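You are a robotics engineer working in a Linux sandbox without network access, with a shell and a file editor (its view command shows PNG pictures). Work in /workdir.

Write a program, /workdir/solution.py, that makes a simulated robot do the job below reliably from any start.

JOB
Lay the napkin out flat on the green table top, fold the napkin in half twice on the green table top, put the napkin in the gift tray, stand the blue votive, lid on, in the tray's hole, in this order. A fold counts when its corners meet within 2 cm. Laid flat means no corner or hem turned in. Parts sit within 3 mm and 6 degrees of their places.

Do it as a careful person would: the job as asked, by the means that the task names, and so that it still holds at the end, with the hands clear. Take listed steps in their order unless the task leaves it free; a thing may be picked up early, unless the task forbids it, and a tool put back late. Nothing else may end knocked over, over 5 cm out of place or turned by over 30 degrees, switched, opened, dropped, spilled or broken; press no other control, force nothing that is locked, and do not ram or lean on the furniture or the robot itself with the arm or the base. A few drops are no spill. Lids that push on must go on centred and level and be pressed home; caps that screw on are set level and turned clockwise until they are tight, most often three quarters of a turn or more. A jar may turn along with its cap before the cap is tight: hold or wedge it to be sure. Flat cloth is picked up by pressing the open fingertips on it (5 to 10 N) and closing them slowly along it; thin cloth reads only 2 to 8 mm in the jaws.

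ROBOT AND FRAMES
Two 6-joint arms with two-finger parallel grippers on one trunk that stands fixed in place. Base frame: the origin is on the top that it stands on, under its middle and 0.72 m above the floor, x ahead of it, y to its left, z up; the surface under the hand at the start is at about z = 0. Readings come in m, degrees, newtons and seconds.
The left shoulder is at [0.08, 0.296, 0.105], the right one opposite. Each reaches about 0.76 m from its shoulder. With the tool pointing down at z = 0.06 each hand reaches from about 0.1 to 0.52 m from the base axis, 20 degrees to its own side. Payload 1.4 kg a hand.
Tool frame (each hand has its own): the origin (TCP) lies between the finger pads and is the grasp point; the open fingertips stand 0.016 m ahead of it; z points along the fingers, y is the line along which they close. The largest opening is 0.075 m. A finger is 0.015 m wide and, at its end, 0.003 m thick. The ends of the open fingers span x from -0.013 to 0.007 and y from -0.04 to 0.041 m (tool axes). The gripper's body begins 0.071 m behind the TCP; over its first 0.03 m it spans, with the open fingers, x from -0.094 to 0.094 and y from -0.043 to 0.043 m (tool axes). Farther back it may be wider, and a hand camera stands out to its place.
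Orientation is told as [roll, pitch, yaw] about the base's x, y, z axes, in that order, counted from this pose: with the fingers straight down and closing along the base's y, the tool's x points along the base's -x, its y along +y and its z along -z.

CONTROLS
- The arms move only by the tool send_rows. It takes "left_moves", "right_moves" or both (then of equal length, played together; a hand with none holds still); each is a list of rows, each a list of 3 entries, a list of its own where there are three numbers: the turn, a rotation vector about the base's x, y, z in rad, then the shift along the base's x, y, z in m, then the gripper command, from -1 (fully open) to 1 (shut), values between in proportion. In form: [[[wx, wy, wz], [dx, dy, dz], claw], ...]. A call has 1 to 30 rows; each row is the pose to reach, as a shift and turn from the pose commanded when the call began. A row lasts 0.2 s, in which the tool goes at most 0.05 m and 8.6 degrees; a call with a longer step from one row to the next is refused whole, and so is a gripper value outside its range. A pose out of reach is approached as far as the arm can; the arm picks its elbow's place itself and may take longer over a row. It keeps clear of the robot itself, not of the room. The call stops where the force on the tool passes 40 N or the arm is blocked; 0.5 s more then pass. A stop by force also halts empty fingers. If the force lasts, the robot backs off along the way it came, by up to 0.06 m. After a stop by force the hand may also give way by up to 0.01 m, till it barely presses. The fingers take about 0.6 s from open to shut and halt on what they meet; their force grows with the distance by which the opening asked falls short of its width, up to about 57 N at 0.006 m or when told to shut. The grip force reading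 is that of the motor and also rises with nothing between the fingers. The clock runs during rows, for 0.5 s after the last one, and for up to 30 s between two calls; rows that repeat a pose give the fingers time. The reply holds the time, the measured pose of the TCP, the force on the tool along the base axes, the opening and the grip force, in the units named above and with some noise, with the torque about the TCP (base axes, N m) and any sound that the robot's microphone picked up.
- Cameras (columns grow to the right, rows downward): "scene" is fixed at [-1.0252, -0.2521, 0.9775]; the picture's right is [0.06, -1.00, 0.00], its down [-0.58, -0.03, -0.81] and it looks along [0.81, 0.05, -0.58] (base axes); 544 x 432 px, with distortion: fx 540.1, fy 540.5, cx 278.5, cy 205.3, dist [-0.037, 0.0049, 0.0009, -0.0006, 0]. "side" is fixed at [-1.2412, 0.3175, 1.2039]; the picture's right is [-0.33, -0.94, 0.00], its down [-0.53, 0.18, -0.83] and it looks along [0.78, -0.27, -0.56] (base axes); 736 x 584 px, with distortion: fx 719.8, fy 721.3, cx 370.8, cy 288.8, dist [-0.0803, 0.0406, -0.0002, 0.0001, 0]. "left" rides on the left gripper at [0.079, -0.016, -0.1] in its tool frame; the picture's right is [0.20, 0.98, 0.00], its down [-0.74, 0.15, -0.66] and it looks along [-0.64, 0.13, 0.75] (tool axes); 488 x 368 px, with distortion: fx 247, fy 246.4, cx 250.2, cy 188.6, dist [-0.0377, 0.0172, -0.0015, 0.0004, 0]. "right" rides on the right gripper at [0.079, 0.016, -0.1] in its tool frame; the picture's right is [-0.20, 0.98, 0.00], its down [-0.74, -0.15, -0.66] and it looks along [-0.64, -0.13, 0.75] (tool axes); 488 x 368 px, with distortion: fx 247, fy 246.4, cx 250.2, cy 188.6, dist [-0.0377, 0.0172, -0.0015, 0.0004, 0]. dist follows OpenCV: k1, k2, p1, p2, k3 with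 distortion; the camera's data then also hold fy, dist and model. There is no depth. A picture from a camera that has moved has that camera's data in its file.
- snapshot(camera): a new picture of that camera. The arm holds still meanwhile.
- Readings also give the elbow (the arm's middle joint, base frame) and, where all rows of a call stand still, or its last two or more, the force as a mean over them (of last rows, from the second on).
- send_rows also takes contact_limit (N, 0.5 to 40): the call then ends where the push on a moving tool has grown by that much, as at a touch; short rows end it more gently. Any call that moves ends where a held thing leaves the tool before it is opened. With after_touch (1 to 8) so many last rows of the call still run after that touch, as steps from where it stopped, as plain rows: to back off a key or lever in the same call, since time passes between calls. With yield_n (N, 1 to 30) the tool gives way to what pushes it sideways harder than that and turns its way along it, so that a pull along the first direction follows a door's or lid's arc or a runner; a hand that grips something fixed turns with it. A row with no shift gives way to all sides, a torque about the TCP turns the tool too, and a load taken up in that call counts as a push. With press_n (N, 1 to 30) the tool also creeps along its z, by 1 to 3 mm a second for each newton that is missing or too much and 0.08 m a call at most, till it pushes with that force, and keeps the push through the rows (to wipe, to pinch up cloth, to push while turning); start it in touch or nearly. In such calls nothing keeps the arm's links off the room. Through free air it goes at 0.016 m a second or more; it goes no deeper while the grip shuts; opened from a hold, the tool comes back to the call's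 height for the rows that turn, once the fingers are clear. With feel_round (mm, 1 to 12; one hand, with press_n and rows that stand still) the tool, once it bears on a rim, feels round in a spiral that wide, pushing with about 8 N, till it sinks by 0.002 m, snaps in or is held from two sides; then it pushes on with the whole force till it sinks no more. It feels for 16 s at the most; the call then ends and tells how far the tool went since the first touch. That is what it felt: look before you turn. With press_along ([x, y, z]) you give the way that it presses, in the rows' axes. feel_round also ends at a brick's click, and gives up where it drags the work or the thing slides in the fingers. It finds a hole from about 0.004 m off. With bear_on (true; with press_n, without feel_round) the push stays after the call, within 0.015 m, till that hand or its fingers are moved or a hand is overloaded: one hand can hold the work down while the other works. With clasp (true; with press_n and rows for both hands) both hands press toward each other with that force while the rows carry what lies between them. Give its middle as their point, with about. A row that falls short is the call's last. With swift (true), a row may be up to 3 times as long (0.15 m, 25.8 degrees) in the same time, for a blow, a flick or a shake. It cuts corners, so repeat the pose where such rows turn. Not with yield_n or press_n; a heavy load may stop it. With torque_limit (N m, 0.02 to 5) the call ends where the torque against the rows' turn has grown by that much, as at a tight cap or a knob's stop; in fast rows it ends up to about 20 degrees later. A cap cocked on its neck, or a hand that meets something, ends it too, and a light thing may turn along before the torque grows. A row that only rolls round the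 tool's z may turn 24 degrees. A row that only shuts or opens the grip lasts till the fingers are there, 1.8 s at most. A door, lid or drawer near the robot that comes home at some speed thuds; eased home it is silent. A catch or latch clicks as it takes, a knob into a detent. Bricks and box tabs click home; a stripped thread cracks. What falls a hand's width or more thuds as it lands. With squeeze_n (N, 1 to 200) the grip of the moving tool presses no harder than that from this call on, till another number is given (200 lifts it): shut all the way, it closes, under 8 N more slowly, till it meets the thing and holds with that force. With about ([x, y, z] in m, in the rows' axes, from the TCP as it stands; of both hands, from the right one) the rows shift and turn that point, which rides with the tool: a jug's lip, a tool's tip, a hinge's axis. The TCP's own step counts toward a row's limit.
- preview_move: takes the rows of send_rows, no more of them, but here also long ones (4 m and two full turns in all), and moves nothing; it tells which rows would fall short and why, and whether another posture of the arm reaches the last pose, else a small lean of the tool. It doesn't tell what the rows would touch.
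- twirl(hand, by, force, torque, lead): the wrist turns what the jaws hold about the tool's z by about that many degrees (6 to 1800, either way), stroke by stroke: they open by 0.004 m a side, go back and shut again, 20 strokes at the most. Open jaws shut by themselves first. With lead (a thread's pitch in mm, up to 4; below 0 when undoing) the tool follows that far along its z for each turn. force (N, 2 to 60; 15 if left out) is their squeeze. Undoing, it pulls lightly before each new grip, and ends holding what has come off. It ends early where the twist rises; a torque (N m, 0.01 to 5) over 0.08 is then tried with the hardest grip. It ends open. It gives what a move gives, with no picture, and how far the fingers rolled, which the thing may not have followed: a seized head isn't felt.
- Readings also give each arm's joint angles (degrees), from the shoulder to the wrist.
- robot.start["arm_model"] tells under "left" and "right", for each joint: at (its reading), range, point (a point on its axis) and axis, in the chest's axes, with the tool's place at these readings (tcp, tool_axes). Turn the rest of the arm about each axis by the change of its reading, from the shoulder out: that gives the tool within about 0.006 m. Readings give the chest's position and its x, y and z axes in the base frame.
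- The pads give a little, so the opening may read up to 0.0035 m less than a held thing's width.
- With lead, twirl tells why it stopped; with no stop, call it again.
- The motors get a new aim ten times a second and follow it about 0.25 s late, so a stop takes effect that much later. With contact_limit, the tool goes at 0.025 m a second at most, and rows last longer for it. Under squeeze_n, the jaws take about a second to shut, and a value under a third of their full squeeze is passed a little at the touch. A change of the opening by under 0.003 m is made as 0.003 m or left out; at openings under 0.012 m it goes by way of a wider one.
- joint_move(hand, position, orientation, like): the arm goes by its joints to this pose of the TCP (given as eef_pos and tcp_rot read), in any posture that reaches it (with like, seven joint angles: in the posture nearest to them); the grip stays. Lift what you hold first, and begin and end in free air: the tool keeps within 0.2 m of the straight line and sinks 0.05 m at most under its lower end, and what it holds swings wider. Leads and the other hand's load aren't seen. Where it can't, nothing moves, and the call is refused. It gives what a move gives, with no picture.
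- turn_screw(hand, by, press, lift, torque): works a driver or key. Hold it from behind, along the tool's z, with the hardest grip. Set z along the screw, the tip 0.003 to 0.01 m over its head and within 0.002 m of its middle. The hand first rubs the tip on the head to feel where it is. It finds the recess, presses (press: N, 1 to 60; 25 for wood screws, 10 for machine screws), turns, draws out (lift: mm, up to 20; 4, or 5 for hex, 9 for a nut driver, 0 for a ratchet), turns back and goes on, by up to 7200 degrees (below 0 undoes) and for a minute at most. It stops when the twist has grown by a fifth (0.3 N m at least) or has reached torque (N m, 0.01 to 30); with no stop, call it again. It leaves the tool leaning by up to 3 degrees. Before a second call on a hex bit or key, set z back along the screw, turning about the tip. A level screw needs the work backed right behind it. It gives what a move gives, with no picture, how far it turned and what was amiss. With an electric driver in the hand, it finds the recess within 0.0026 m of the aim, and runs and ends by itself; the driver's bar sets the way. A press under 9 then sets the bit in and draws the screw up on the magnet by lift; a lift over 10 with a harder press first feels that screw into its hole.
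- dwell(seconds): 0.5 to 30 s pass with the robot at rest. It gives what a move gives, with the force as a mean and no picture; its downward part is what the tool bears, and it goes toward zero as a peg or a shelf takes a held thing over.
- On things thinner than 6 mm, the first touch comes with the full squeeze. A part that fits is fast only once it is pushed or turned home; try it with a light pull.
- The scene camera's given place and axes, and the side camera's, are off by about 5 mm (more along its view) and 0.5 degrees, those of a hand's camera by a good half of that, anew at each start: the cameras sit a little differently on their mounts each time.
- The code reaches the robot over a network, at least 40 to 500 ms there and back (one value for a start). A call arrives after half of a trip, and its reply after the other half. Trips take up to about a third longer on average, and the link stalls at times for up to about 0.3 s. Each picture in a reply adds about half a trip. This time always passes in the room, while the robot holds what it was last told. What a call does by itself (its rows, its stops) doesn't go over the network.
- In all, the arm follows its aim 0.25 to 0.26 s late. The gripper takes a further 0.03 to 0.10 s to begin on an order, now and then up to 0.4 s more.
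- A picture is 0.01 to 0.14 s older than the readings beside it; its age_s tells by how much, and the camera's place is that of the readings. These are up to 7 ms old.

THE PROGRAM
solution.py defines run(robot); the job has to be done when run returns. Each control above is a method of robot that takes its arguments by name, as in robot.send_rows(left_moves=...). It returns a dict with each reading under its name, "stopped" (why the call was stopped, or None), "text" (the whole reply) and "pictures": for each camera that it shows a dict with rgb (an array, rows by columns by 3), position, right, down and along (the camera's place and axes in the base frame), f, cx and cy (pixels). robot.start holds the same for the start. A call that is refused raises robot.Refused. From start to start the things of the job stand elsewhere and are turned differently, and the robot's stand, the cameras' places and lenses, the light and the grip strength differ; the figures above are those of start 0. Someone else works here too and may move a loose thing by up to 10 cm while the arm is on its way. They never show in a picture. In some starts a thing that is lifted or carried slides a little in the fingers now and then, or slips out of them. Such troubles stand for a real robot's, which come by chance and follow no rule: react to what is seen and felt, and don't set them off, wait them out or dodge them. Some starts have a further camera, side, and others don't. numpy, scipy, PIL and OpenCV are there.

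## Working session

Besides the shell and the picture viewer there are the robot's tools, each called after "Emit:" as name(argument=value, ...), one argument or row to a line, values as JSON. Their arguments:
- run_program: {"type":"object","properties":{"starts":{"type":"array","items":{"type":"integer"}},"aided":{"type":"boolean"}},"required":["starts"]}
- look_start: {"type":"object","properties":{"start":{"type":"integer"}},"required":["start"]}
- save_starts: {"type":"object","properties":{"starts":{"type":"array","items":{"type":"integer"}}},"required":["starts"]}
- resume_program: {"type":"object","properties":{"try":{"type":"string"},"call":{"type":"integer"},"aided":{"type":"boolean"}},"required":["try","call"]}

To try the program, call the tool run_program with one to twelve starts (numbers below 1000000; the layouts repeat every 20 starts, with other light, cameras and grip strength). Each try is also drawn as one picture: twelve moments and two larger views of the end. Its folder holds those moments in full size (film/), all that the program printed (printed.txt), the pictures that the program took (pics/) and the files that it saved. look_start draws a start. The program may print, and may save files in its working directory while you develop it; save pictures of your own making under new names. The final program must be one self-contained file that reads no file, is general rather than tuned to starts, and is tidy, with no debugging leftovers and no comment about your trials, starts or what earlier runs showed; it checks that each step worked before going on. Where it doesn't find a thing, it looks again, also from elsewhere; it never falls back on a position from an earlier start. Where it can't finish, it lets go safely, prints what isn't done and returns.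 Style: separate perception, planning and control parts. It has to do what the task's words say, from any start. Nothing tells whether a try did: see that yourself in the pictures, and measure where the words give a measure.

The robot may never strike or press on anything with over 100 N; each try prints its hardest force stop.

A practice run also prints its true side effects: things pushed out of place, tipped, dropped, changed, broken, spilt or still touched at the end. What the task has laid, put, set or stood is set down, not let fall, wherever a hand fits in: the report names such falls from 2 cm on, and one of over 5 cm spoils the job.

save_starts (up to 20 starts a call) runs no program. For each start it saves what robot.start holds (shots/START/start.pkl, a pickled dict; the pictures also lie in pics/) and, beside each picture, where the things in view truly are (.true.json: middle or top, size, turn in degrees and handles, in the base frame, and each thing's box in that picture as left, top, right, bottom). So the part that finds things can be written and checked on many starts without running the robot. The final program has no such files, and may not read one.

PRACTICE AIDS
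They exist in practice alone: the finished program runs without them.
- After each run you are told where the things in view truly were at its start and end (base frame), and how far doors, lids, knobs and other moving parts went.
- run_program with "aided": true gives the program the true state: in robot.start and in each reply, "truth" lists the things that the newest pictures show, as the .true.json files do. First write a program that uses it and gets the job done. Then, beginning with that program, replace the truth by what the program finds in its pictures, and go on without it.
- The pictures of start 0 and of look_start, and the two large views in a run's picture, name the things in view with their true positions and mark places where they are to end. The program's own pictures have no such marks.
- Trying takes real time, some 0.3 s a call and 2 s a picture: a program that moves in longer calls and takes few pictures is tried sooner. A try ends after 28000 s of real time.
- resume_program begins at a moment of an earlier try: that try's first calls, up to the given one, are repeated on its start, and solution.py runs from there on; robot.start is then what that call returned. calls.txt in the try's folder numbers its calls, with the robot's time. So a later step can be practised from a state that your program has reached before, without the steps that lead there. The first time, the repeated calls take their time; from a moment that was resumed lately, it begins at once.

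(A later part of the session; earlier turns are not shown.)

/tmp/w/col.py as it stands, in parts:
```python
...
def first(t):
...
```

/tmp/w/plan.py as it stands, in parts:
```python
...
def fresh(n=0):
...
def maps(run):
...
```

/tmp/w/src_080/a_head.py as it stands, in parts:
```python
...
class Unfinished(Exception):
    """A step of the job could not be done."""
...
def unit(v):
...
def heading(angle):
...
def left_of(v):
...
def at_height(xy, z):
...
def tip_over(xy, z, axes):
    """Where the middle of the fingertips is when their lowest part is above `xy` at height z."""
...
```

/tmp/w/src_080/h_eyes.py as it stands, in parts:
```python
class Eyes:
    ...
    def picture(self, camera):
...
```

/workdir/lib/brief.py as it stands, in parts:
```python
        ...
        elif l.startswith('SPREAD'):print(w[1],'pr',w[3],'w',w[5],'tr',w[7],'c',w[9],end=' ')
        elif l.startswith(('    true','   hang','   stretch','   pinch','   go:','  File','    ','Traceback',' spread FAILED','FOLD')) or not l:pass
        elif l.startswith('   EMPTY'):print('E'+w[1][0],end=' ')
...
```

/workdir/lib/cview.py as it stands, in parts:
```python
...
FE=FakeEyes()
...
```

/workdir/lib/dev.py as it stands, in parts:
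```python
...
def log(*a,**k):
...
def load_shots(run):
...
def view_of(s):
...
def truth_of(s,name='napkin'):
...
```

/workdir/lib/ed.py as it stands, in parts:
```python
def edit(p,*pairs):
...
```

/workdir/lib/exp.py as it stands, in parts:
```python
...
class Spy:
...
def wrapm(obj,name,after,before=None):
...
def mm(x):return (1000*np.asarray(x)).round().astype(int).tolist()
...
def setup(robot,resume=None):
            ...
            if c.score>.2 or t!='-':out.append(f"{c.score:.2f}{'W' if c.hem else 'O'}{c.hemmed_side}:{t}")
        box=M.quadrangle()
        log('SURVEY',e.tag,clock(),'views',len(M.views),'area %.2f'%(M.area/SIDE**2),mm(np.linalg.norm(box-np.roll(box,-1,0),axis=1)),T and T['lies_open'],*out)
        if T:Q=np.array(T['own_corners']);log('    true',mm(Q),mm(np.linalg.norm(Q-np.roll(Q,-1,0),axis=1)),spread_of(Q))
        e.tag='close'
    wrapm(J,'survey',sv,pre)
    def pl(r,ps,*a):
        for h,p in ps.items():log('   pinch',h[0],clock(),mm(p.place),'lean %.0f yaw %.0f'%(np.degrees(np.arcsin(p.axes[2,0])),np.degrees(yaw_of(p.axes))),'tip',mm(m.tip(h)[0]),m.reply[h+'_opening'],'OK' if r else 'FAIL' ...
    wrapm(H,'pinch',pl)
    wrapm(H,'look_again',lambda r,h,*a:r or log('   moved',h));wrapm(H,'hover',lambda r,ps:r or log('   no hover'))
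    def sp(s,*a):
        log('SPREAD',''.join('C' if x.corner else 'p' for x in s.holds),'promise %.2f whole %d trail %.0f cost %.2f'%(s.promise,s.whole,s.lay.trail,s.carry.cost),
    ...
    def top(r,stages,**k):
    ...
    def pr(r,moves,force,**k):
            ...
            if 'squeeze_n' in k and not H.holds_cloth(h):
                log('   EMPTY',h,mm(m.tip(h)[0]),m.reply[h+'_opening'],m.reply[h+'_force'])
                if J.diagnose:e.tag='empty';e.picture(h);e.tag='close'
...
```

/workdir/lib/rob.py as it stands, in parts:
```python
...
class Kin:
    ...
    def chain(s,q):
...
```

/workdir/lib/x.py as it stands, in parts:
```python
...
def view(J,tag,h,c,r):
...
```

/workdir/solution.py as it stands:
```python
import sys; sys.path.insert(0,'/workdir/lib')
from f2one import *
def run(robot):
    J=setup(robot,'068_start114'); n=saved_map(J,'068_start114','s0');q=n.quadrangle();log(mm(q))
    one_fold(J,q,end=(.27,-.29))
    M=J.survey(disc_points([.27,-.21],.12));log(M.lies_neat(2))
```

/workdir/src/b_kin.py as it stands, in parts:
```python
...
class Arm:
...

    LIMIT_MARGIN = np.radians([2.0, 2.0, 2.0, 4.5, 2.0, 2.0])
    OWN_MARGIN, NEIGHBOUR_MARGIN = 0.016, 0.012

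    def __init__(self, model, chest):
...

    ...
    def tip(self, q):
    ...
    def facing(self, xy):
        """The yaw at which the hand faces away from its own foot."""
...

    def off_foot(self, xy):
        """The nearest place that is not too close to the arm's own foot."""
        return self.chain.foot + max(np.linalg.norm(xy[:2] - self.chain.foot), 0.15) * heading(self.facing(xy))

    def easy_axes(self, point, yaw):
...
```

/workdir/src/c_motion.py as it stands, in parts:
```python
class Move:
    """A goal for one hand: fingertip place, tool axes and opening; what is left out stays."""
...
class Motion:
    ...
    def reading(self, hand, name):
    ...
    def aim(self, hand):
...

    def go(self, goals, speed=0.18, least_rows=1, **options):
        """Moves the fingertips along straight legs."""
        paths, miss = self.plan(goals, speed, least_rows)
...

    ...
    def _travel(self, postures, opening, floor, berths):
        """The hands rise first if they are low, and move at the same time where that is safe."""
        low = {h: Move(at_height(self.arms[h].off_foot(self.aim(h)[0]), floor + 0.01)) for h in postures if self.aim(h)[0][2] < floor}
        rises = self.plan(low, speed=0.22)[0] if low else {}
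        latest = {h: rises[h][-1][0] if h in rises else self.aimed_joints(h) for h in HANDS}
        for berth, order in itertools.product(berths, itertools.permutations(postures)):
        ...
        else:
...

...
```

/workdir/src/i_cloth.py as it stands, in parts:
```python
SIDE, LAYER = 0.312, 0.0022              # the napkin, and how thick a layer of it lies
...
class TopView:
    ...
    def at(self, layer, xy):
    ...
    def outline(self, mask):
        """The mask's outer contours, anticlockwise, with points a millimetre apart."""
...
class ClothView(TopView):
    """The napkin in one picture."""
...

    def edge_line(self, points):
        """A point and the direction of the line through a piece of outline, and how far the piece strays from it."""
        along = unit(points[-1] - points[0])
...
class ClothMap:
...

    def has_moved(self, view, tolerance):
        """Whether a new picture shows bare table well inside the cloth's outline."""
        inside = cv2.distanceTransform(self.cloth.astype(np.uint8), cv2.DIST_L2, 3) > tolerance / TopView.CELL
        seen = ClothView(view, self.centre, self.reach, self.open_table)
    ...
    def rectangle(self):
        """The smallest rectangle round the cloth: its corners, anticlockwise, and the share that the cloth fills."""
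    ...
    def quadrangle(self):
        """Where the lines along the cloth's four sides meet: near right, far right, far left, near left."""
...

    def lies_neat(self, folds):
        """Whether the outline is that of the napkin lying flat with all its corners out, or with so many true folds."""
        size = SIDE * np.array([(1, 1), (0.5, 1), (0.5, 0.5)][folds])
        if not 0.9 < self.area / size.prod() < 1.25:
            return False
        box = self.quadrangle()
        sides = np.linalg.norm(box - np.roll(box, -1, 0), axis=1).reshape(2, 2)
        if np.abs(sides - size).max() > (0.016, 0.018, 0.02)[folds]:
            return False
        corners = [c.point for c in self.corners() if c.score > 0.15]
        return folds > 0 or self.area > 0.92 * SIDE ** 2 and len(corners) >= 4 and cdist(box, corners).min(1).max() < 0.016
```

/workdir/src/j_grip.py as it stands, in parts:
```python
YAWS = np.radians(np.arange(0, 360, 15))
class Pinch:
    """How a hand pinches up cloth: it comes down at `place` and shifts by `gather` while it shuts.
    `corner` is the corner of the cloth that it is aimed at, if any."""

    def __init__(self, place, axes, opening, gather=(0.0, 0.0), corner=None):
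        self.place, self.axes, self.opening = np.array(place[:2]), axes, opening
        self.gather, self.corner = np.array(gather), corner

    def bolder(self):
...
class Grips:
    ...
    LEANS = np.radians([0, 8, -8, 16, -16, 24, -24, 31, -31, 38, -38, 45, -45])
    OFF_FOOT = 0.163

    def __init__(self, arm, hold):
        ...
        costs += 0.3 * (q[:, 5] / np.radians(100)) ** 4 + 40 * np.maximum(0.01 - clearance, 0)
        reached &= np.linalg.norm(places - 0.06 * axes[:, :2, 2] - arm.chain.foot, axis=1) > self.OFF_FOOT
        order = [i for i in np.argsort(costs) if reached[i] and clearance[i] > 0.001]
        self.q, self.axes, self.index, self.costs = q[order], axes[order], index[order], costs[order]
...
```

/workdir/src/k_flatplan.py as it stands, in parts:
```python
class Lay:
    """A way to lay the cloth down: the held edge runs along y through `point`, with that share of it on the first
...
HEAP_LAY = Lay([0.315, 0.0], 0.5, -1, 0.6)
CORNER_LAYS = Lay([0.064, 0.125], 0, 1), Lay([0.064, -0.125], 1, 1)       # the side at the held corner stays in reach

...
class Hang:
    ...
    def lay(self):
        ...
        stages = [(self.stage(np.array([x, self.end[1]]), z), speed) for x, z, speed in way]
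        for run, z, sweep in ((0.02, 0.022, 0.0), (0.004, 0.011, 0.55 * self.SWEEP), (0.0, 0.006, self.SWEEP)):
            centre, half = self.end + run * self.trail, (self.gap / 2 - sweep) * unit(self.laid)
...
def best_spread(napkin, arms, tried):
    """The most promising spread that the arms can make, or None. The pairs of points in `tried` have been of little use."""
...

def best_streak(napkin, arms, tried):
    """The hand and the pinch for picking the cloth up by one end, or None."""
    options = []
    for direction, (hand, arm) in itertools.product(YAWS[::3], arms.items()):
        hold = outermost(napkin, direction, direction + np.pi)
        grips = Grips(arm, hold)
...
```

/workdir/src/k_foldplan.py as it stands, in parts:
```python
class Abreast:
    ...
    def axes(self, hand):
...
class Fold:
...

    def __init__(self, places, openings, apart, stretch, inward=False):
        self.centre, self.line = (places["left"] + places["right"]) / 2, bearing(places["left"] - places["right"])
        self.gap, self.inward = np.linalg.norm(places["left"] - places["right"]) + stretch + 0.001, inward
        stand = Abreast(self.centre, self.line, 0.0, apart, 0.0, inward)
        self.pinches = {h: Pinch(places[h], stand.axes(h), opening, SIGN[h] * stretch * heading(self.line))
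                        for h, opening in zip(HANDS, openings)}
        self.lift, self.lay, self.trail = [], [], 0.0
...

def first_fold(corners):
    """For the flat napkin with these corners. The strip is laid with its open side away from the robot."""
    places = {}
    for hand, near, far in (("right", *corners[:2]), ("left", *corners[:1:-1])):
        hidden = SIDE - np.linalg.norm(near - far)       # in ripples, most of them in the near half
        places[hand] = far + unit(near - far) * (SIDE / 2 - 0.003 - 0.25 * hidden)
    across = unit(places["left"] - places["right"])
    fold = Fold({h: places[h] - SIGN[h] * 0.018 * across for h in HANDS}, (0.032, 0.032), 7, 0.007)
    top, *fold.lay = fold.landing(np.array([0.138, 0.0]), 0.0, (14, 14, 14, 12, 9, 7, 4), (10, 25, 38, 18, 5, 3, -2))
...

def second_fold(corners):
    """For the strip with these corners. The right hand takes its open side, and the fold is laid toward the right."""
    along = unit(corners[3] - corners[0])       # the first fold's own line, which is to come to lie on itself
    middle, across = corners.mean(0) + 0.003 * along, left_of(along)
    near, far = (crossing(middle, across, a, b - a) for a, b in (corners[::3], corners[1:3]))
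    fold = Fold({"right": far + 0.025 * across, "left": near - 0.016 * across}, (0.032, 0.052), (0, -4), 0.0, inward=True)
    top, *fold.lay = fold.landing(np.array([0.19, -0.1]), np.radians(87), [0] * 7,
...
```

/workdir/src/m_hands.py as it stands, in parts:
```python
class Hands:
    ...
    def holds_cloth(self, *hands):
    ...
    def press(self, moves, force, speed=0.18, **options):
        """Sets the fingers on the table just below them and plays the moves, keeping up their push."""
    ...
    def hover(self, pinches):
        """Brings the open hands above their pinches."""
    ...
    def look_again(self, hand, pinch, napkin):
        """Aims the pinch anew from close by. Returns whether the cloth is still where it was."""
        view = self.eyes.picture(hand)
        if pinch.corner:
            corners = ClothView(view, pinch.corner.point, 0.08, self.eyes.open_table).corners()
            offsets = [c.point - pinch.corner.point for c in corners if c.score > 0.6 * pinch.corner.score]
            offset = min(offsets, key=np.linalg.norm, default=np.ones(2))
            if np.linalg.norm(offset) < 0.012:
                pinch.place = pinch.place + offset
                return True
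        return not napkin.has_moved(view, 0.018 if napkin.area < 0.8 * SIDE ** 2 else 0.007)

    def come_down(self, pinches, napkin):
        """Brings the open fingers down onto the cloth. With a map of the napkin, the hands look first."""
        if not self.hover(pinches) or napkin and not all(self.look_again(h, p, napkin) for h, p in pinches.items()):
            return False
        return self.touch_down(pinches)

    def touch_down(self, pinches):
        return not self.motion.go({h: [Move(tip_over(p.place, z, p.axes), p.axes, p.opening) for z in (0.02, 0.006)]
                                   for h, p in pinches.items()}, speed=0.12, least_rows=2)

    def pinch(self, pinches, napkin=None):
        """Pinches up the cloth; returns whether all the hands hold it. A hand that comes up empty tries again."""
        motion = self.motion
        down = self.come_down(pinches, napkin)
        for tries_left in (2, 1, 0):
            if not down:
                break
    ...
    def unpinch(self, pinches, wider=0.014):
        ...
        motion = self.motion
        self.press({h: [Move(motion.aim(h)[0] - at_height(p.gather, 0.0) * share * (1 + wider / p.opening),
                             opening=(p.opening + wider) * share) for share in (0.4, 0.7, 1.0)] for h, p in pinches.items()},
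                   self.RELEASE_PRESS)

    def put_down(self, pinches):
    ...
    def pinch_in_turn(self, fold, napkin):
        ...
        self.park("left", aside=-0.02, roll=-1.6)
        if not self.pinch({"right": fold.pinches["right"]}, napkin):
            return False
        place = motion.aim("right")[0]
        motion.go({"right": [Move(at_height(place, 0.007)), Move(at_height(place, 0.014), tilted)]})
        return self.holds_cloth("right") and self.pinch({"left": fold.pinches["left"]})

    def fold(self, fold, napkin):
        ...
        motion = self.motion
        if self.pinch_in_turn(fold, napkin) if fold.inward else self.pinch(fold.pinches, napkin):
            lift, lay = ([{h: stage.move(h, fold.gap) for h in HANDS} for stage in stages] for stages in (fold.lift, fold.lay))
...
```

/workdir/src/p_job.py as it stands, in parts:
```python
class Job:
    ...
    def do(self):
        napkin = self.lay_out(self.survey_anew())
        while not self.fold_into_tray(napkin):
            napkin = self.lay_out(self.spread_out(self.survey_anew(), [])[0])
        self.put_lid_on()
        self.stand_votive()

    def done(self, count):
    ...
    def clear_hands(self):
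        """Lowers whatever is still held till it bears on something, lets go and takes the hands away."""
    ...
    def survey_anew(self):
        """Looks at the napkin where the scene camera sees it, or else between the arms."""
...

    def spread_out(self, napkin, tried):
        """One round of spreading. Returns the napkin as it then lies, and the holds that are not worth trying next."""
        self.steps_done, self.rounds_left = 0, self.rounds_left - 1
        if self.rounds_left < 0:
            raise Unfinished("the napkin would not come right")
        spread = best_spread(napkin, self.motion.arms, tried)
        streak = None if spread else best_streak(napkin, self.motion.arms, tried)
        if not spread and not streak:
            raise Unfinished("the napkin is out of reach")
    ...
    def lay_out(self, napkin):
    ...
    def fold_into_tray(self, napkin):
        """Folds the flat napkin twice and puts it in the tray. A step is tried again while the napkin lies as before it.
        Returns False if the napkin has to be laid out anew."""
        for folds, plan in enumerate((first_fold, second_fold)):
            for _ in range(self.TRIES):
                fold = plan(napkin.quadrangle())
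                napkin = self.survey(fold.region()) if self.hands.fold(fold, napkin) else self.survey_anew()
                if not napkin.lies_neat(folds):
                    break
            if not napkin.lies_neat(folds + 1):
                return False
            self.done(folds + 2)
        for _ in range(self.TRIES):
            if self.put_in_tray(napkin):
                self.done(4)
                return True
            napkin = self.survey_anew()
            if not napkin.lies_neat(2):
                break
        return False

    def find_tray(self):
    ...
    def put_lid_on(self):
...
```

View /workdir/view/b.png

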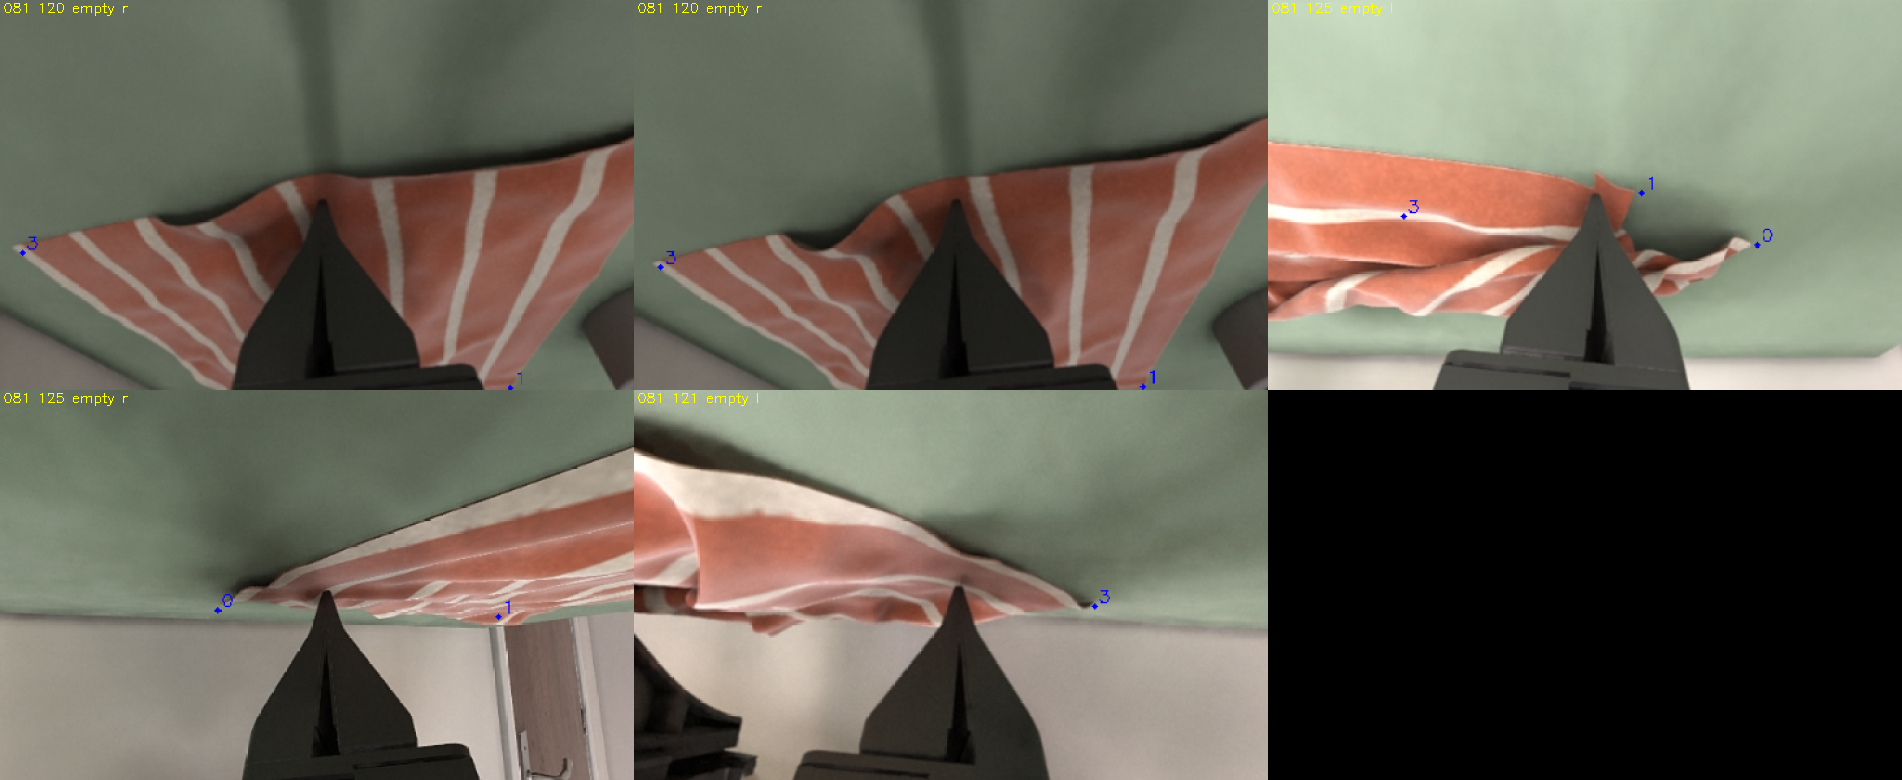

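```bash
cd /workdir; cp -r src /tmp/w/src_081; python - <<'E'
import sys;sys.path.insert(0,'lib')
from ed import edit
edit('src/b_kin.py',
("""    OWN_MARGIN, NEIGHBOUR_MARGIN = 0.016, 0.012
""","""    OWN_MARGIN, NEIGHBOUR_MARGIN, OFF_FOOT = 0.016, 0.012, 0.158
"""),
("""    def off_foot(self, xy):
        \"\"\"The nearest place that is not too close to the arm's own foot.\"\"\"
        return self.chain.foot + max(np.linalg.norm(xy[:2] - self.chain.foot), 0.15) * heading(self.facing(xy))
""","""    def off_foot(self, point):
        \"\"\"The nearest point at that height that is not too close to the arm's own foot.\"\"\"
        outreach = max(np.linalg.norm(point[:2] - self.chain.foot), self.OFF_FOOT)
        return at_height(self.chain.foot + outreach * heading(self.facing(point)), point[2])
"""))
edit('src/c_motion.py',
("""        low = {h: Move(at_height(self.arms[h].off_foot(self.aim(h)[0]), floor + 0.01)) for h in postures if self.aim(h)[0][2] < floor}
        rises = self.plan(low, speed=0.22)[0] if low else {}
""","""        low = {h: self.arms[h].off_foot(self.aim(h)[0]) for h in postures if self.aim(h)[0][2] < floor}
        rises = {h: [Move(point + UP * 0.008), Move(at_height(point, floor + 0.01))] for h, point in low.items()}
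        rises = rises and self.plan(rises, speed=0.22)[0]
"""),
("""    def go(self, goals, speed=0.18, least_rows=1, **options):
""","""    def leading(self, hand, point, axes):
        \"\"\"A move that brings the hand there although its soft joints lag as they do now.\"\"\"
        (tip, tip_axes), (aim, aim_axes) = self.tip(hand), self.aim(hand)
        return Move(point + at_height(aim - tip, 0.0), aim_axes @ tip_axes.T @ axes)

    def go(self, goals, speed=0.18, least_rows=1, **options):
"""))
edit('src/j_grip.py',
("""    `corner` is the corner of the cloth that it is aimed at, if any.\"\"\"

    def __init__(self, place, axes, opening, gather=(0.0, 0.0), corner=None):
        self.place, self.axes, self.opening = np.array(place[:2]), axes, opening
        self.gather, self.corner = np.array(gather), corner
""","""    It may be aimed at a `corner` of the cloth, or at the start of a white stripe, going in the direction `stripes`.\"\"\"

    def __init__(self, place, axes, opening, gather=(0.0, 0.0), corner=None, stripes=None):
        self.place, self.axes, self.opening = np.array(place[:2]), axes, opening
        self.gather, self.corner, self.stripes = np.array(gather), corner, stripes
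"""),
("""    OFF_FOOT = 0.163
""",""),
("""        reached &= np.linalg.norm(places - 0.06 * axes[:, :2, 2] - arm.chain.foot, axis=1) > self.OFF_FOOT
""","""        for back, least in ((0.0, arm.OFF_FOOT - 0.005), (0.06, arm.OFF_FOOT + 0.005)):
            reached &= np.linalg.norm(places - back * axes[:, :2, 2] - arm.chain.foot, axis=1) > least
"""))
edit('src/k_flatplan.py',
("Lay([0.064, 0.125], 0, 1), Lay([0.064, -0.125], 1, 1)","Lay([0.064, 0.138], 0, 1), Lay([0.064, -0.138], 1, 1)"),
("(0.004, 0.011, 0.55 * self.SWEEP), (0.0, 0.006, self.SWEEP)","(0.004, 0.012, 0.55 * self.SWEEP), (0.0, 0.008, self.SWEEP)"),
("""def best_streak(napkin, arms, tried):
    \"\"\"The hand and the pinch for picking the cloth up by one end, or None.\"\"\"
    options = []
    for direction, (hand, arm) in itertools.product(YAWS[::3], arms.items()):
""","""def best_streak(napkin, arms, tried, directions=YAWS[::3]):
    \"\"\"The hand and the pinch for picking the cloth up by its end in one of the directions, or None.\"\"\"
    options = []
    for direction, (hand, arm) in itertools.product(directions, arms.items()):
"""))
edit('src/i_cloth.py',
("""    def edge_line(self, points):
""","""    def stripe_start(self, point, way):
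        \"\"\"Where a white stripe begins, going that way, if one does so close to the point; else the point.\"\"\"
        steps = np.arange(-0.02, 0.03, 0.0005)
        band = point + steps[:, None, None] * way + np.linspace(-0.008, 0.008, 5)[:, None] * left_of(way)
        shown = self.at(self.cloth, band) + 1e-6
        red = np.average(self.at(self.red, band), axis=1, weights=shown)
        stripe, offsets = np.convolve(red, np.full(20, 0.05), "valid"), steps[:-19]
        start = int(np.argmin(np.where(np.abs(offsets) < 0.012, stripe, np.inf)))
        plain = shown.max(1)[start - 6:start + 26].min() > 0.5 and stripe[start] < min(stripe[start - 1], stripe[start + 1], np.median(red) - 0.2)
        return point + offsets[start] * way if plain else point

    def edge_line(self, points):
"""),
("""    def lies_neat(self, folds):
        \"\"\"Whether the outline is that of the napkin lying flat with all its corners out, or with so many true folds.\"\"\"
        size = SIDE * np.array([(1, 1), (0.5, 1), (0.5, 0.5)][folds])
        if not 0.9 < self.area / size.prod() < 1.25:
            return False
        box = self.quadrangle()
        sides = np.linalg.norm(box - np.roll(box, -1, 0), axis=1).reshape(2, 2)
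        if np.abs(sides - size).max() > (0.016, 0.018, 0.02)[folds]:
            return False
        corners = [c.point for c in self.corners() if c.score > 0.15]
        return folds > 0 or self.area > 0.92 * SIDE ** 2 and len(corners) >= 4 and cdist(box, corners).min(1).max() < 0.016
""","""    def stripe_way(self):
        \"\"\"The direction from the whitest hem into the cloth. Going that way, a white stripe starts at the napkin's middle.\"\"\"
        box, hems = self.quadrangle(), []
        for start, end in zip(box, np.roll(box, -1, 0)):
            inward = left_of(unit(end - start))
            band = np.linspace(start, end, 60)[6:-6, None] + np.arange(0.002, 0.009, 0.001)[:, None] * inward
            reds = np.concatenate([view.at(view.red, band)[view.at(view.cloth, band) > 0.5] for view in self.views])
            hems.append((reds.mean() if len(reds) else np.inf, inward))
        return min(hems, key=lambda hem: hem[0])[1]

    def lies_neat(self, folds):
        \"\"\"Whether the outline is that of the napkin lying flat with all its corners out, or with so many true folds.\"\"\"
        size = SIDE * np.array([(1, 1), (0.5, 1), (0.5, 0.5)][folds])
        if not 0.953 < self.area / size.prod() < 1.25:
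            return False
        box = self.quadrangle()
        sides = np.linalg.norm(box - np.roll(box, -1, 0), axis=1).reshape(2, 2)
        if np.abs(sides - size).max() > (0.021, 0.018, 0.02)[folds]:
            return False
        corners = [c.point for c in self.corners() if c.score > 0.15]
        return folds > 0 or len(corners) >= 4 and cdist(box, corners).min(1).max() < 0.016
"""))
edit('src/k_foldplan.py',
("""    def __init__(self, places, openings, apart, stretch, inward=False):
""","""    def __init__(self, places, openings, stripes, apart, stretch, inward=False):
"""),
("""        self.pinches = {h: Pinch(places[h], stand.axes(h), opening, SIGN[h] * stretch * heading(self.line))
""","""        stripes = stripes if abs(stripes @ heading(self.line)) < 0.5 else None
        self.pinches = {h: Pinch(places[h], stand.axes(h), opening, SIGN[h] * stretch * heading(self.line), stripes=stripes)
"""),
("""def first_fold(corners):
    \"\"\"For the flat napkin with these corners. The strip is laid with its open side away from the robot.\"\"\"
    places = {}
""","""def first_fold(napkin, wider):
    \"\"\"For the flat napkin, with pinches that much wider than the least. The strip is laid with its open side away from the robot.\"\"\"
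    corners, places = napkin.quadrangle(), {}
"""),
("""        hidden = SIDE - np.linalg.norm(near - far)       # in ripples, most of them in the near half
        places[hand] = far + unit(near - far) * (SIDE / 2 - 0.003 - 0.25 * hidden)
""","""        hidden = SIDE - np.linalg.norm(near - far)       # in ripples; the larger ones lie in the near half
        places[hand] = far + unit(near - far) * (SIDE / 2 - 0.1 * hidden - 0.4 * min(hidden, 0.007))
"""),
("(0.032, 0.032), 7, 0.007)","[0.032 + wider] * 2, napkin.stripe_way(), 7, 0.007)"),
("""def second_fold(corners):
    \"\"\"For the strip with these corners. The right hand takes its open side, and the fold is laid toward the right.\"\"\"
""","""def second_fold(napkin, wider):
    \"\"\"For the strip. The right hand takes its open side, and the fold is laid toward the right.\"\"\"
    corners = napkin.quadrangle()
"""),
("corners.mean(0) + 0.003 * along, left_of(along)","corners.mean(0), left_of(along)"),
("""(0.032, 0.052), (0, -4), 0.0, inward=True)""","""(0.032 + wider, 0.052 + wider),
                napkin.stripe_way(), (0, -4), 0.0, inward=True)"""))
edit('src/m_hands.py',
("""        view = self.eyes.picture(hand)
        if pinch.corner:
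            corners = ClothView(view, pinch.corner.point, 0.08, self.eyes.open_table).corners()
            offsets = [c.point - pinch.corner.point for c in corners if c.score > 0.6 * pinch.corner.score]
""","""        view = self.eyes.picture(hand)
        close = ClothView(view, pinch.place, 0.11, self.eyes.open_table)
        if pinch.stripes is not None:
            pinch.place = close.stripe_start(pinch.place, pinch.stripes)
        if pinch.corner:
            offsets = [c.point - pinch.corner.point for c in close.corners() if c.score > 0.6 * pinch.corner.score]
"""),
("""        return not napkin.has_moved(view, 0.018 if napkin.area < 0.8 * SIDE ** 2 else 0.007)
""","""        return not (napkin and napkin.has_moved(view))
"""),
("""        \"\"\"Brings the open fingers down onto the cloth. With a map of the napkin, the hands look first.\"\"\"
        if not self.hover(pinches) or napkin and not all(self.look_again(h, p, napkin) for h, p in pinches.items()):
            return False
        return self.touch_down(pinches)

    def touch_down(self, pinches):
        return not self.motion.go({h: [Move(tip_over(p.place, z, p.axes), p.axes, p.opening) for z in (0.02, 0.006)]
                                   for h, p in pinches.items()}, speed=0.12, least_rows=2)

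    def pinch(self, pinches, napkin=None):
        \"\"\"Pinches up the cloth; returns whether all the hands hold it. A hand that comes up empty tries again.\"\"\"
        motion = self.motion
        down = self.come_down(pinches, napkin)
        for tries_left in (2, 1, 0):
""","""        \"\"\"Brings the open fingers down onto the cloth, unless it no longer lies as the map shows it.\"\"\"
        return self.hover(pinches) and all(self.look_again(h, p, napkin) for h, p in pinches.items()) and self.touch_down(pinches)

    def touch_down(self, pinches):
        motion = self.motion
        above = {h: Move(tip_over(p.place, 0.018, p.axes), p.axes, p.opening) for h, p in pinches.items()}
        return not (motion.go(above, speed=0.12, least_rows=2, rest=1) or
                    motion.go({h: motion.leading(h, tip_over(p.place, 0.006, p.axes), p.axes) for h, p in pinches.items()}, least_rows=2))

    def pinch(self, pinches, napkin=None, tries=3):
        \"\"\"Pinches up the cloth; returns whether all the hands hold it. A hand that comes up empty tries again.\"\"\"
        motion = self.motion
        down = self.come_down(pinches, napkin)
        for tries_left in reversed(range(tries)):
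"""),
("""        self.press({h: [Move(motion.aim(h)[0] - at_height(p.gather, 0.0) * share * (1 + wider / p.opening),
                             opening=(p.opening + wider) * share) for share in (0.4, 0.7, 1.0)] for h, p in pinches.items()},
                   self.RELEASE_PRESS)
""","""        moves = {}
        for hand, pinch in pinches.items():
            start, wipe = motion.aim(hand)[0], at_height(pinch.gather, 0.0) * (1 + wider / pinch.opening)
            moves[hand] = [Move(motion.arms[hand].off_foot(start - wipe * share), opening=(pinch.opening + wider) * share)
                           for share in (0.4, 0.7, 1.0)]
        self.press(moves, self.RELEASE_PRESS)
"""),
("""        if not self.pinch({"right": fold.pinches["right"]}, napkin):
            return False
        place = motion.aim("right")[0]
        motion.go({"right": [Move(at_height(place, 0.007)), Move(at_height(place, 0.014), tilted)]})
        return self.holds_cloth("right") and self.pinch({"left": fold.pinches["left"]})
""","""        if not self.pinch({"right": fold.pinches["right"]}, napkin, tries=1):
            return False
        place, jammed = motion.aim("right")[0], motion.reading("right", "opening") > self.TIGHT
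        if jammed:        # a flat-topped loop props the jaws open; tilted in loose jaws, it collapses
            motion.go({"right": [Move(at_height(place, 0.006), opening=0.013), Move(at_height(place, 0.011), tilted)]}, least_rows=2)
            motion.go({"right": Move(opening=0.0)}, least_rows=2)
        motion.go({"right": [Move(place + UP * 0.004 * (1 + jammed)), Move(at_height(place, 0.014), tilted)]})
        return self.holds_cloth("right") and self.pinch({"left": fold.pinches["left"]}, tries=1)
"""),
("self.pinch(fold.pinches, napkin):","self.pinch(fold.pinches, napkin, tries=1):"))
edit('src/i_cloth.py',
("""    def has_moved(self, view, tolerance):
        \"\"\"Whether a new picture shows bare table well inside the cloth's outline.\"\"\"
""","""    def has_moved(self, view):
        \"\"\"Whether a new picture shows bare table well inside the cloth's outline, which is the vaguer the higher it is heaped.\"\"\"
        tolerance = np.interp(self.area / SIDE ** 2, [0.25, 0.8], [0.024, 0.007])
"""))
edit('src/p_job.py',
("""        napkin = self.lay_out(self.survey_anew())
        while not self.fold_into_tray(napkin):
            napkin = self.lay_out(self.spread_out(self.survey_anew(), [])[0])
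        self.put_lid_on()
""","""        napkin = self.survey_anew()
        while napkin:
            napkin = self.fold_into_tray(self.lay_out(napkin))
        self.put_lid_on()
"""),
("""    def spread_out(self, napkin, tried):
        \"\"\"One round of spreading. Returns the napkin as it then lies, and the holds that are not worth trying next.\"\"\"
""","""    def spread_out(self, napkin, tried, end=None):
        \"\"\"One round of spreading, by the napkin's end in the direction `end` if that is given.
        Returns the napkin as it then lies, and the holds that are not worth trying next.\"\"\"
"""),
("""        spread = best_spread(napkin, self.motion.arms, tried)
        streak = None if spread else best_streak(napkin, self.motion.arms, tried)
""","""        arms = self.motion.arms
        streak = end and best_streak(napkin, arms, tried, [end])
        spread = None if streak else best_spread(napkin, arms, tried)
        streak = None if spread else streak or best_streak(napkin, arms, tried)
"""),
("""        Returns False if the napkin has to be laid out anew.\"\"\"
        for folds, plan in enumerate((first_fold, second_fold)):
            for _ in range(self.TRIES):
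                fold = plan(napkin.quadrangle())
""","""        If one goes wrong, the napkin is opened again and returned as it then lies.\"\"\"
        for folds, plan in enumerate((first_fold, second_fold)):
            for count in range(self.TRIES):
                fold = plan(napkin, 0.006 * count)
"""),
("""            if not napkin.lies_neat(folds + 1):
                return False
""","""            if not napkin.lies_neat(folds + 1):
                return self.open_up(napkin)
"""),
("""                self.done(4)
                return True
            napkin = self.survey_anew()
            if not napkin.lies_neat(2):
                break
        return False
""","""                return self.done(4)
            napkin = self.survey_anew()
            if not napkin.lies_neat(2):
                break
        return self.open_up(napkin)

    def open_up(self, napkin):
        \"\"\"Takes a badly folded napkin by the corners of its top layer, which the folds leave on its far side, to the left.\"\"\"
        if napkin.area < 0.36 * SIDE ** 2:
            return self.spread_out(napkin, [], end=np.pi / 4)[0]
        return self.spread_out(napkin, [napkin.quadrangle()[::3]] * 3)[0]
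"""))
edit('lib/exp.py',
("""    wrapm(H,'pinch',pl)
""","""    wrapm(H,'pinch',lambda r,ps,*a,**k:pl(r,ps))
    def tilt(h):return round(float(np.degrees(np.arcsin(m.tip(h)[1][2,1]))),1)
    def td(r,ps):
        for h,p in ps.items():log('   down',h[0],'miss',(1000*(m.tip(h)[0]-tip_over(p.place,.006,p.axes))).round(1).tolist(),'lead',mm(m.aim(h)[0]-tip_over(p.place,.006,p.axes))[:2],'tilt',tilt(h))
    wrapm(H,'touch_down',td)
    def la0(h,p,*a):p.was=p.place.copy()
"""),
("""wrapm(H,'look_again',lambda r,h,*a:r or log('   moved',h));""","""wrapm(H,'look_again',lambda r,h,p,*a:(r or log('   moved',h),p.stripes is None or log('   snap',h[0],(1000*(p.place-p.was)).round(1))),la0);"""),
("log('   EMPTY',h,mm(m.tip(h)[0]),","log('   EMPTY',h,'tilt',tilt(h),mm(m.tip(h)[0]),"),
("m.reply[h+'_opening'],'OK' if r else 'FAIL')","m.reply[h+'_opening'],'tilt',tilt(h),'OK' if r else 'FAIL')"))
edit('lib/brief.py',("'   pinch','   go:'","'   pinch','   down','   snap','   go:'"))
E
cat /tmp/w/plan.py | head -40
```

```text
"""plans on saved surveys, played on the kinematic fake"""
import sys;sys.path.insert(0,'/workdir/lib')
import os;os.chdir('/tmp/w')
from x import *
from fake import *
from cview import FE
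def fresh(n=0):
    F=Fake(n);J=setup(F);verbose(J.motion);J.eyes.calibration.fit=lambda:None;J.eyes.calibration.KEPT=999;J.eyes.room.table_back=.448
    for a in J.motion.arms.values():a.offset*=0;a.base*=0
    J.hands.look_again=lambda *a:True;J.diagnose=False
    return J
def maps(run):
    S=load_shots(run);tags=[]
    for s in S:
        if s['tag'] not in tags and s['tag'][:1]=='s' and s['tag'][1:].isdigit():tags.append(s['tag'])
    for t in tags:
        M=ClothMap([.2,0],.4,FE.open_table)
        for s in S:
            if s['tag']==t and s['cam']!='scene':M.add(view_of(s))
        yield t,M
if __name__=='__main__':
    open('log.txt','w')
    for run in sys.argv[1:]:
        for t,M in maps(run):
            J=fresh();t0=time.time();sp=best_spread(M,J.motion.arms,[]);log('==',run,t,'area %.2f'%(M.area/SIDE**2),'plan %.1fs'%(time.time()-t0))
            if sp:J.hands.spread(sp,M)
            else:log('none')
    print(''.join(l for l in open('log.txt') if 'OK' not in l))
```

```bash
cd /workdir; python - <<'E'
import sys;sys.path.insert(0,'lib')
from ed import edit
edit('src/m_hands.py',
("""        place, jammed = motion.aim("right")[0], motion.reading("right", "opening") > self.TIGHT
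        if jammed:        # a flat-topped loop props the jaws open; tilted in loose jaws, it collapses
            motion.go({"right": [Move(at_height(place, 0.006), opening=0.013), Move(at_height(place, 0.011), tilted)]}, least_rows=2)
            motion.go({"right": Move(opening=0.0)}, least_rows=2)
        motion.go({"right": [Move(place + UP * 0.004 * (1 + jammed)), Move(at_height(place, 0.014), tilted)]})
""","""        place = motion.aim("right")[0]
        if motion.reading("right", "opening") > self.TIGHT:        # a flat-topped loop props the jaws open; tilted loosely, it collapses
            motion.go({"right": [Move(at_height(place, 0.006), opening=0.013), Move(at_height(place, 0.011), tilted)]}, least_rows=2)
            motion.go({"right": Move(opening=0.0)}, least_rows=2)
        else:
            motion.go({"right": [Move(at_height(place, 0.007)), Move(at_height(place, 0.014), tilted)]})
"""))
edit('src/i_cloth.py',
("""which is the vaguer the higher it is heaped.\"\"\"
        tolerance = np.interp(self.area / SIDE ** 2, [0.25, 0.8], [0.024, 0.007])
""","""which is vague for a heap.\"\"\"
        tolerance = 0.008 if self.rectangle()[1] > 0.88 else 0.024
"""))
E
cat > /tmp/w/snap.py <<'E'
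import sys;sys.path.insert(0,'/tmp/w')
from plan import *
for run,tags in (('081_start120',('s4','s12','s13')),('081_start121',('s3','s4')),('081_start123',('s6','s7'))):
    S=load_shots(run);Ms=dict(maps(run))
    for t in tags:
        M=Ms[t];i=max(k for k,s in enumerate(S) if s['tag']==t);f=(first_fold if M.area>.07 else second_fold)(M,0)
        print(run,t,'way',M.stripe_way(),M.lies_neat(int(M.area<.07)))
        for s in S[i+1:i+3]:
            if s['tag']!='close':continue
            p=f.pinches[s['cam']];v=view_of(s);c=ClothView(v,p.place,.11,FE.open_table)
            Q=np.array(truth_of(S[i])['own_corners'])[:,:2];way=M.stripe_way()
            print('   ',s['cam'],mm(p.place),'snap',None if p.stripes is None else (1000*(c.stripe_start(p.place,p.stripes)-p.place)).round(1),'moved',M.has_moved(v))
E
python /tmp/w/snap.py
```

```text
081_start120 s4 way [-1.    -0.011] True
    left [206, 149] snap [3. 0.] moved False
    right [209, -124] snap [1.5 0. ] moved False
081_start120 s12 way [-0.067 -0.998] True
    left [217, 137] snap None moved False
    right [211, -138] snap None moved False
081_start120 s13 way [-0.044 -0.999] True
    right [257, -5] snap [-0.2 -4.5] moved False
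081_start121 s3 way [-0.065 -0.998] False
    left [227, 139] snap None moved False
    right [230, -126] snap None moved False
081_start121 s4 way [-0.055 -0.998] True
    right [259, -17] snap [-0.2 -3. ] moved False
081_start123 s6 way [-0.032 -0.999] True
    left [226, 136] snap None moved False
    right [222, -138] snap None moved False
081_start123 s7 way [-0.008 -1.   ] True
    right [260, -2] snap [-0.  -0.5] moved False
```

```bash
cd /workdir; cat > /tmp/w/plan2.py <<'E'
import sys;sys.path.insert(0,'/tmp/w')
from plan import *
open('log.txt','w')
Ms=dict(maps('081_start123'))
J=fresh();m,H=J.motion,J.hands
H.fold(first_fold(Ms['s6'],0),Ms['s6']);H.fold(second_fold(Ms['s7'],0),Ms['s7'])
J.survey=lambda r:Ms['s6'];J.survey_anew=lambda:Ms['s6']
J.open_up(Ms['s8']);J.open_up(Ms['s7'])
for t in('s2','s11'):J.spread_out(Ms[t],[])
print(open('log.txt').read())
E
python /tmp/w/plan2.py | cut -c1-150
cat > /tmp/w/driver.py <<'E'
import sys; sys.path.insert(0,'/workdir/lib')
from x import *
import traceback
LIMIT=430
def run(robot):
    J=setup(robot);J.diagnose=False
    def late(*a,**k):
        if J.motion.reply['clock']>LIMIT:raise Unfinished('time')
    wrapm(J,'spread_out',None,late);fails=[0]
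    def stuck(r,*a,**k):
        fails[0]=fails[0]+1 if r else 0
        if fails[0]>4:raise Unfinished('stuck')
    wrapm(J.motion,'travel',stuck)
    try: J.do()
    except Unfinished as e: log('UNFINISHED',e)
    except Exception: log(traceback.format_exc())
    fails[0]=-9;J.clear_hands();log('END',J.steps_done,J.clock())
E
cp /tmp/w/driver.py solution.py
```

```text
FOLD t0 #0
   down l miss [0.0, -0.0, 0.0] lead [0, 0] tilt -0.0
   down r miss [0.0, 0.0, 0.0] lead [0, 0] tilt 0.0
   pinch l t10 #4 [226, 136] lean -7 yaw -91 tip [226, 138, 7] 0.0015 tilt -0.0 OK
   pinch r t10 #4 [222, -138] lean -7 yaw 89 tip [222, -140, 7] 0.0015 tilt 0.0 OK
 fold done True t18 #8
FOLD t18 #8
   down r miss [0.0, 0.0, 0.0] lead [0, 0] tilt -0.0
   pinch r t29 #13 [260, -2] lean -4 yaw -0 tip [263, -2, 6] 0.0015 tilt -0.0 OK
   down l miss [-0.0, 0.0, 0.0] lead [0, 0] tilt 0.2
   pinch l t40 #18 [145, -1] lean 0 yaw 180 tip [145, -1, 6] 0.0015 tilt 0.2 OK
 fold done True t49 #22
STREAK left
   down l miss [0.0, -0.0, 0.0] lead [0, 0] tilt -0.0
   pinch l t63 #27 [271, -5] lean 0 yaw -60 tip [263, -10, 6] 0.0015 tilt -0.0 OK
 streak done True t71 #29
SPREAD CC promise 1.43 whole 1 trail -1 cost 2.94 [[283, -158], [284, 154]] askew [-15, 15]
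   down l miss [-0.0, -0.0, 0.0] lead [0, 0] tilt -0.1
   down r miss [0.0, 0.0, 0.0] lead [0, 0] tilt -0.0
   pinch l t80 #33 [269, 127] lean -8 yaw 20 tip [271, 120, 7] 0.0015 tilt -0.1 OK
   pinch r t80 #33 [267, -132] lean -8 yaw -18 tip [269, -124, 7] 0.0015 tilt 0.0 OK
   stretch True [0, 253, 0] [-1.3, 0.4, -1.0] [-1.3, 0.4, -1.5]
SPREAD Cp promise 0.78 whole 0 trail 1 cost 2.03 [[207, 68], [345, -150]] askew [0, 15]
   down l miss [0.0, -0.0, 0.0] lead [0, 0] tilt 0.0
   down r miss [-0.0, -0.0, -0.0] lead [0, 0] tilt -0.0
   pinch l t105 #42 [228, 47] lean 0 yaw 28 tip [232, 39, 6] 0.0015 tilt 0.0 OK
   pinch r t105 #42 [325, -118] lean -31 yaw 47 tip [322, -107, 10] 0.0015 tilt -0.0 OK
   stretch True [15, 242, 0] [-1.3, 0.4, -1.0] [-1.3, 0.4, -1.5]
SPREAD pC promise 0.52 whole 0 trail 1 cost 2.41 [[333, 161], [134, -42]] askew [-15, 0]
   down l miss [0.0, 0.0, 0.0] lead [0, 0] tilt -0.0
   down r miss [0.0, 0.0, 0.0] lead [0, 0] tilt -0.0
   pinch l t130 #51 [313, 132] lean -31 yaw -60 tip [308, 121, 10] 0.0015 tilt -0.0 OK
   pinch r t130 #51 [152, -18] lean 0 yaw -20 tip [155, -9, 6] 0.0015 tilt -0.0 OK
   stretch True [-7, 244, 0] [-1.3, 0.4, -1.0] [-1.3, 0.4, -1.5]
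```

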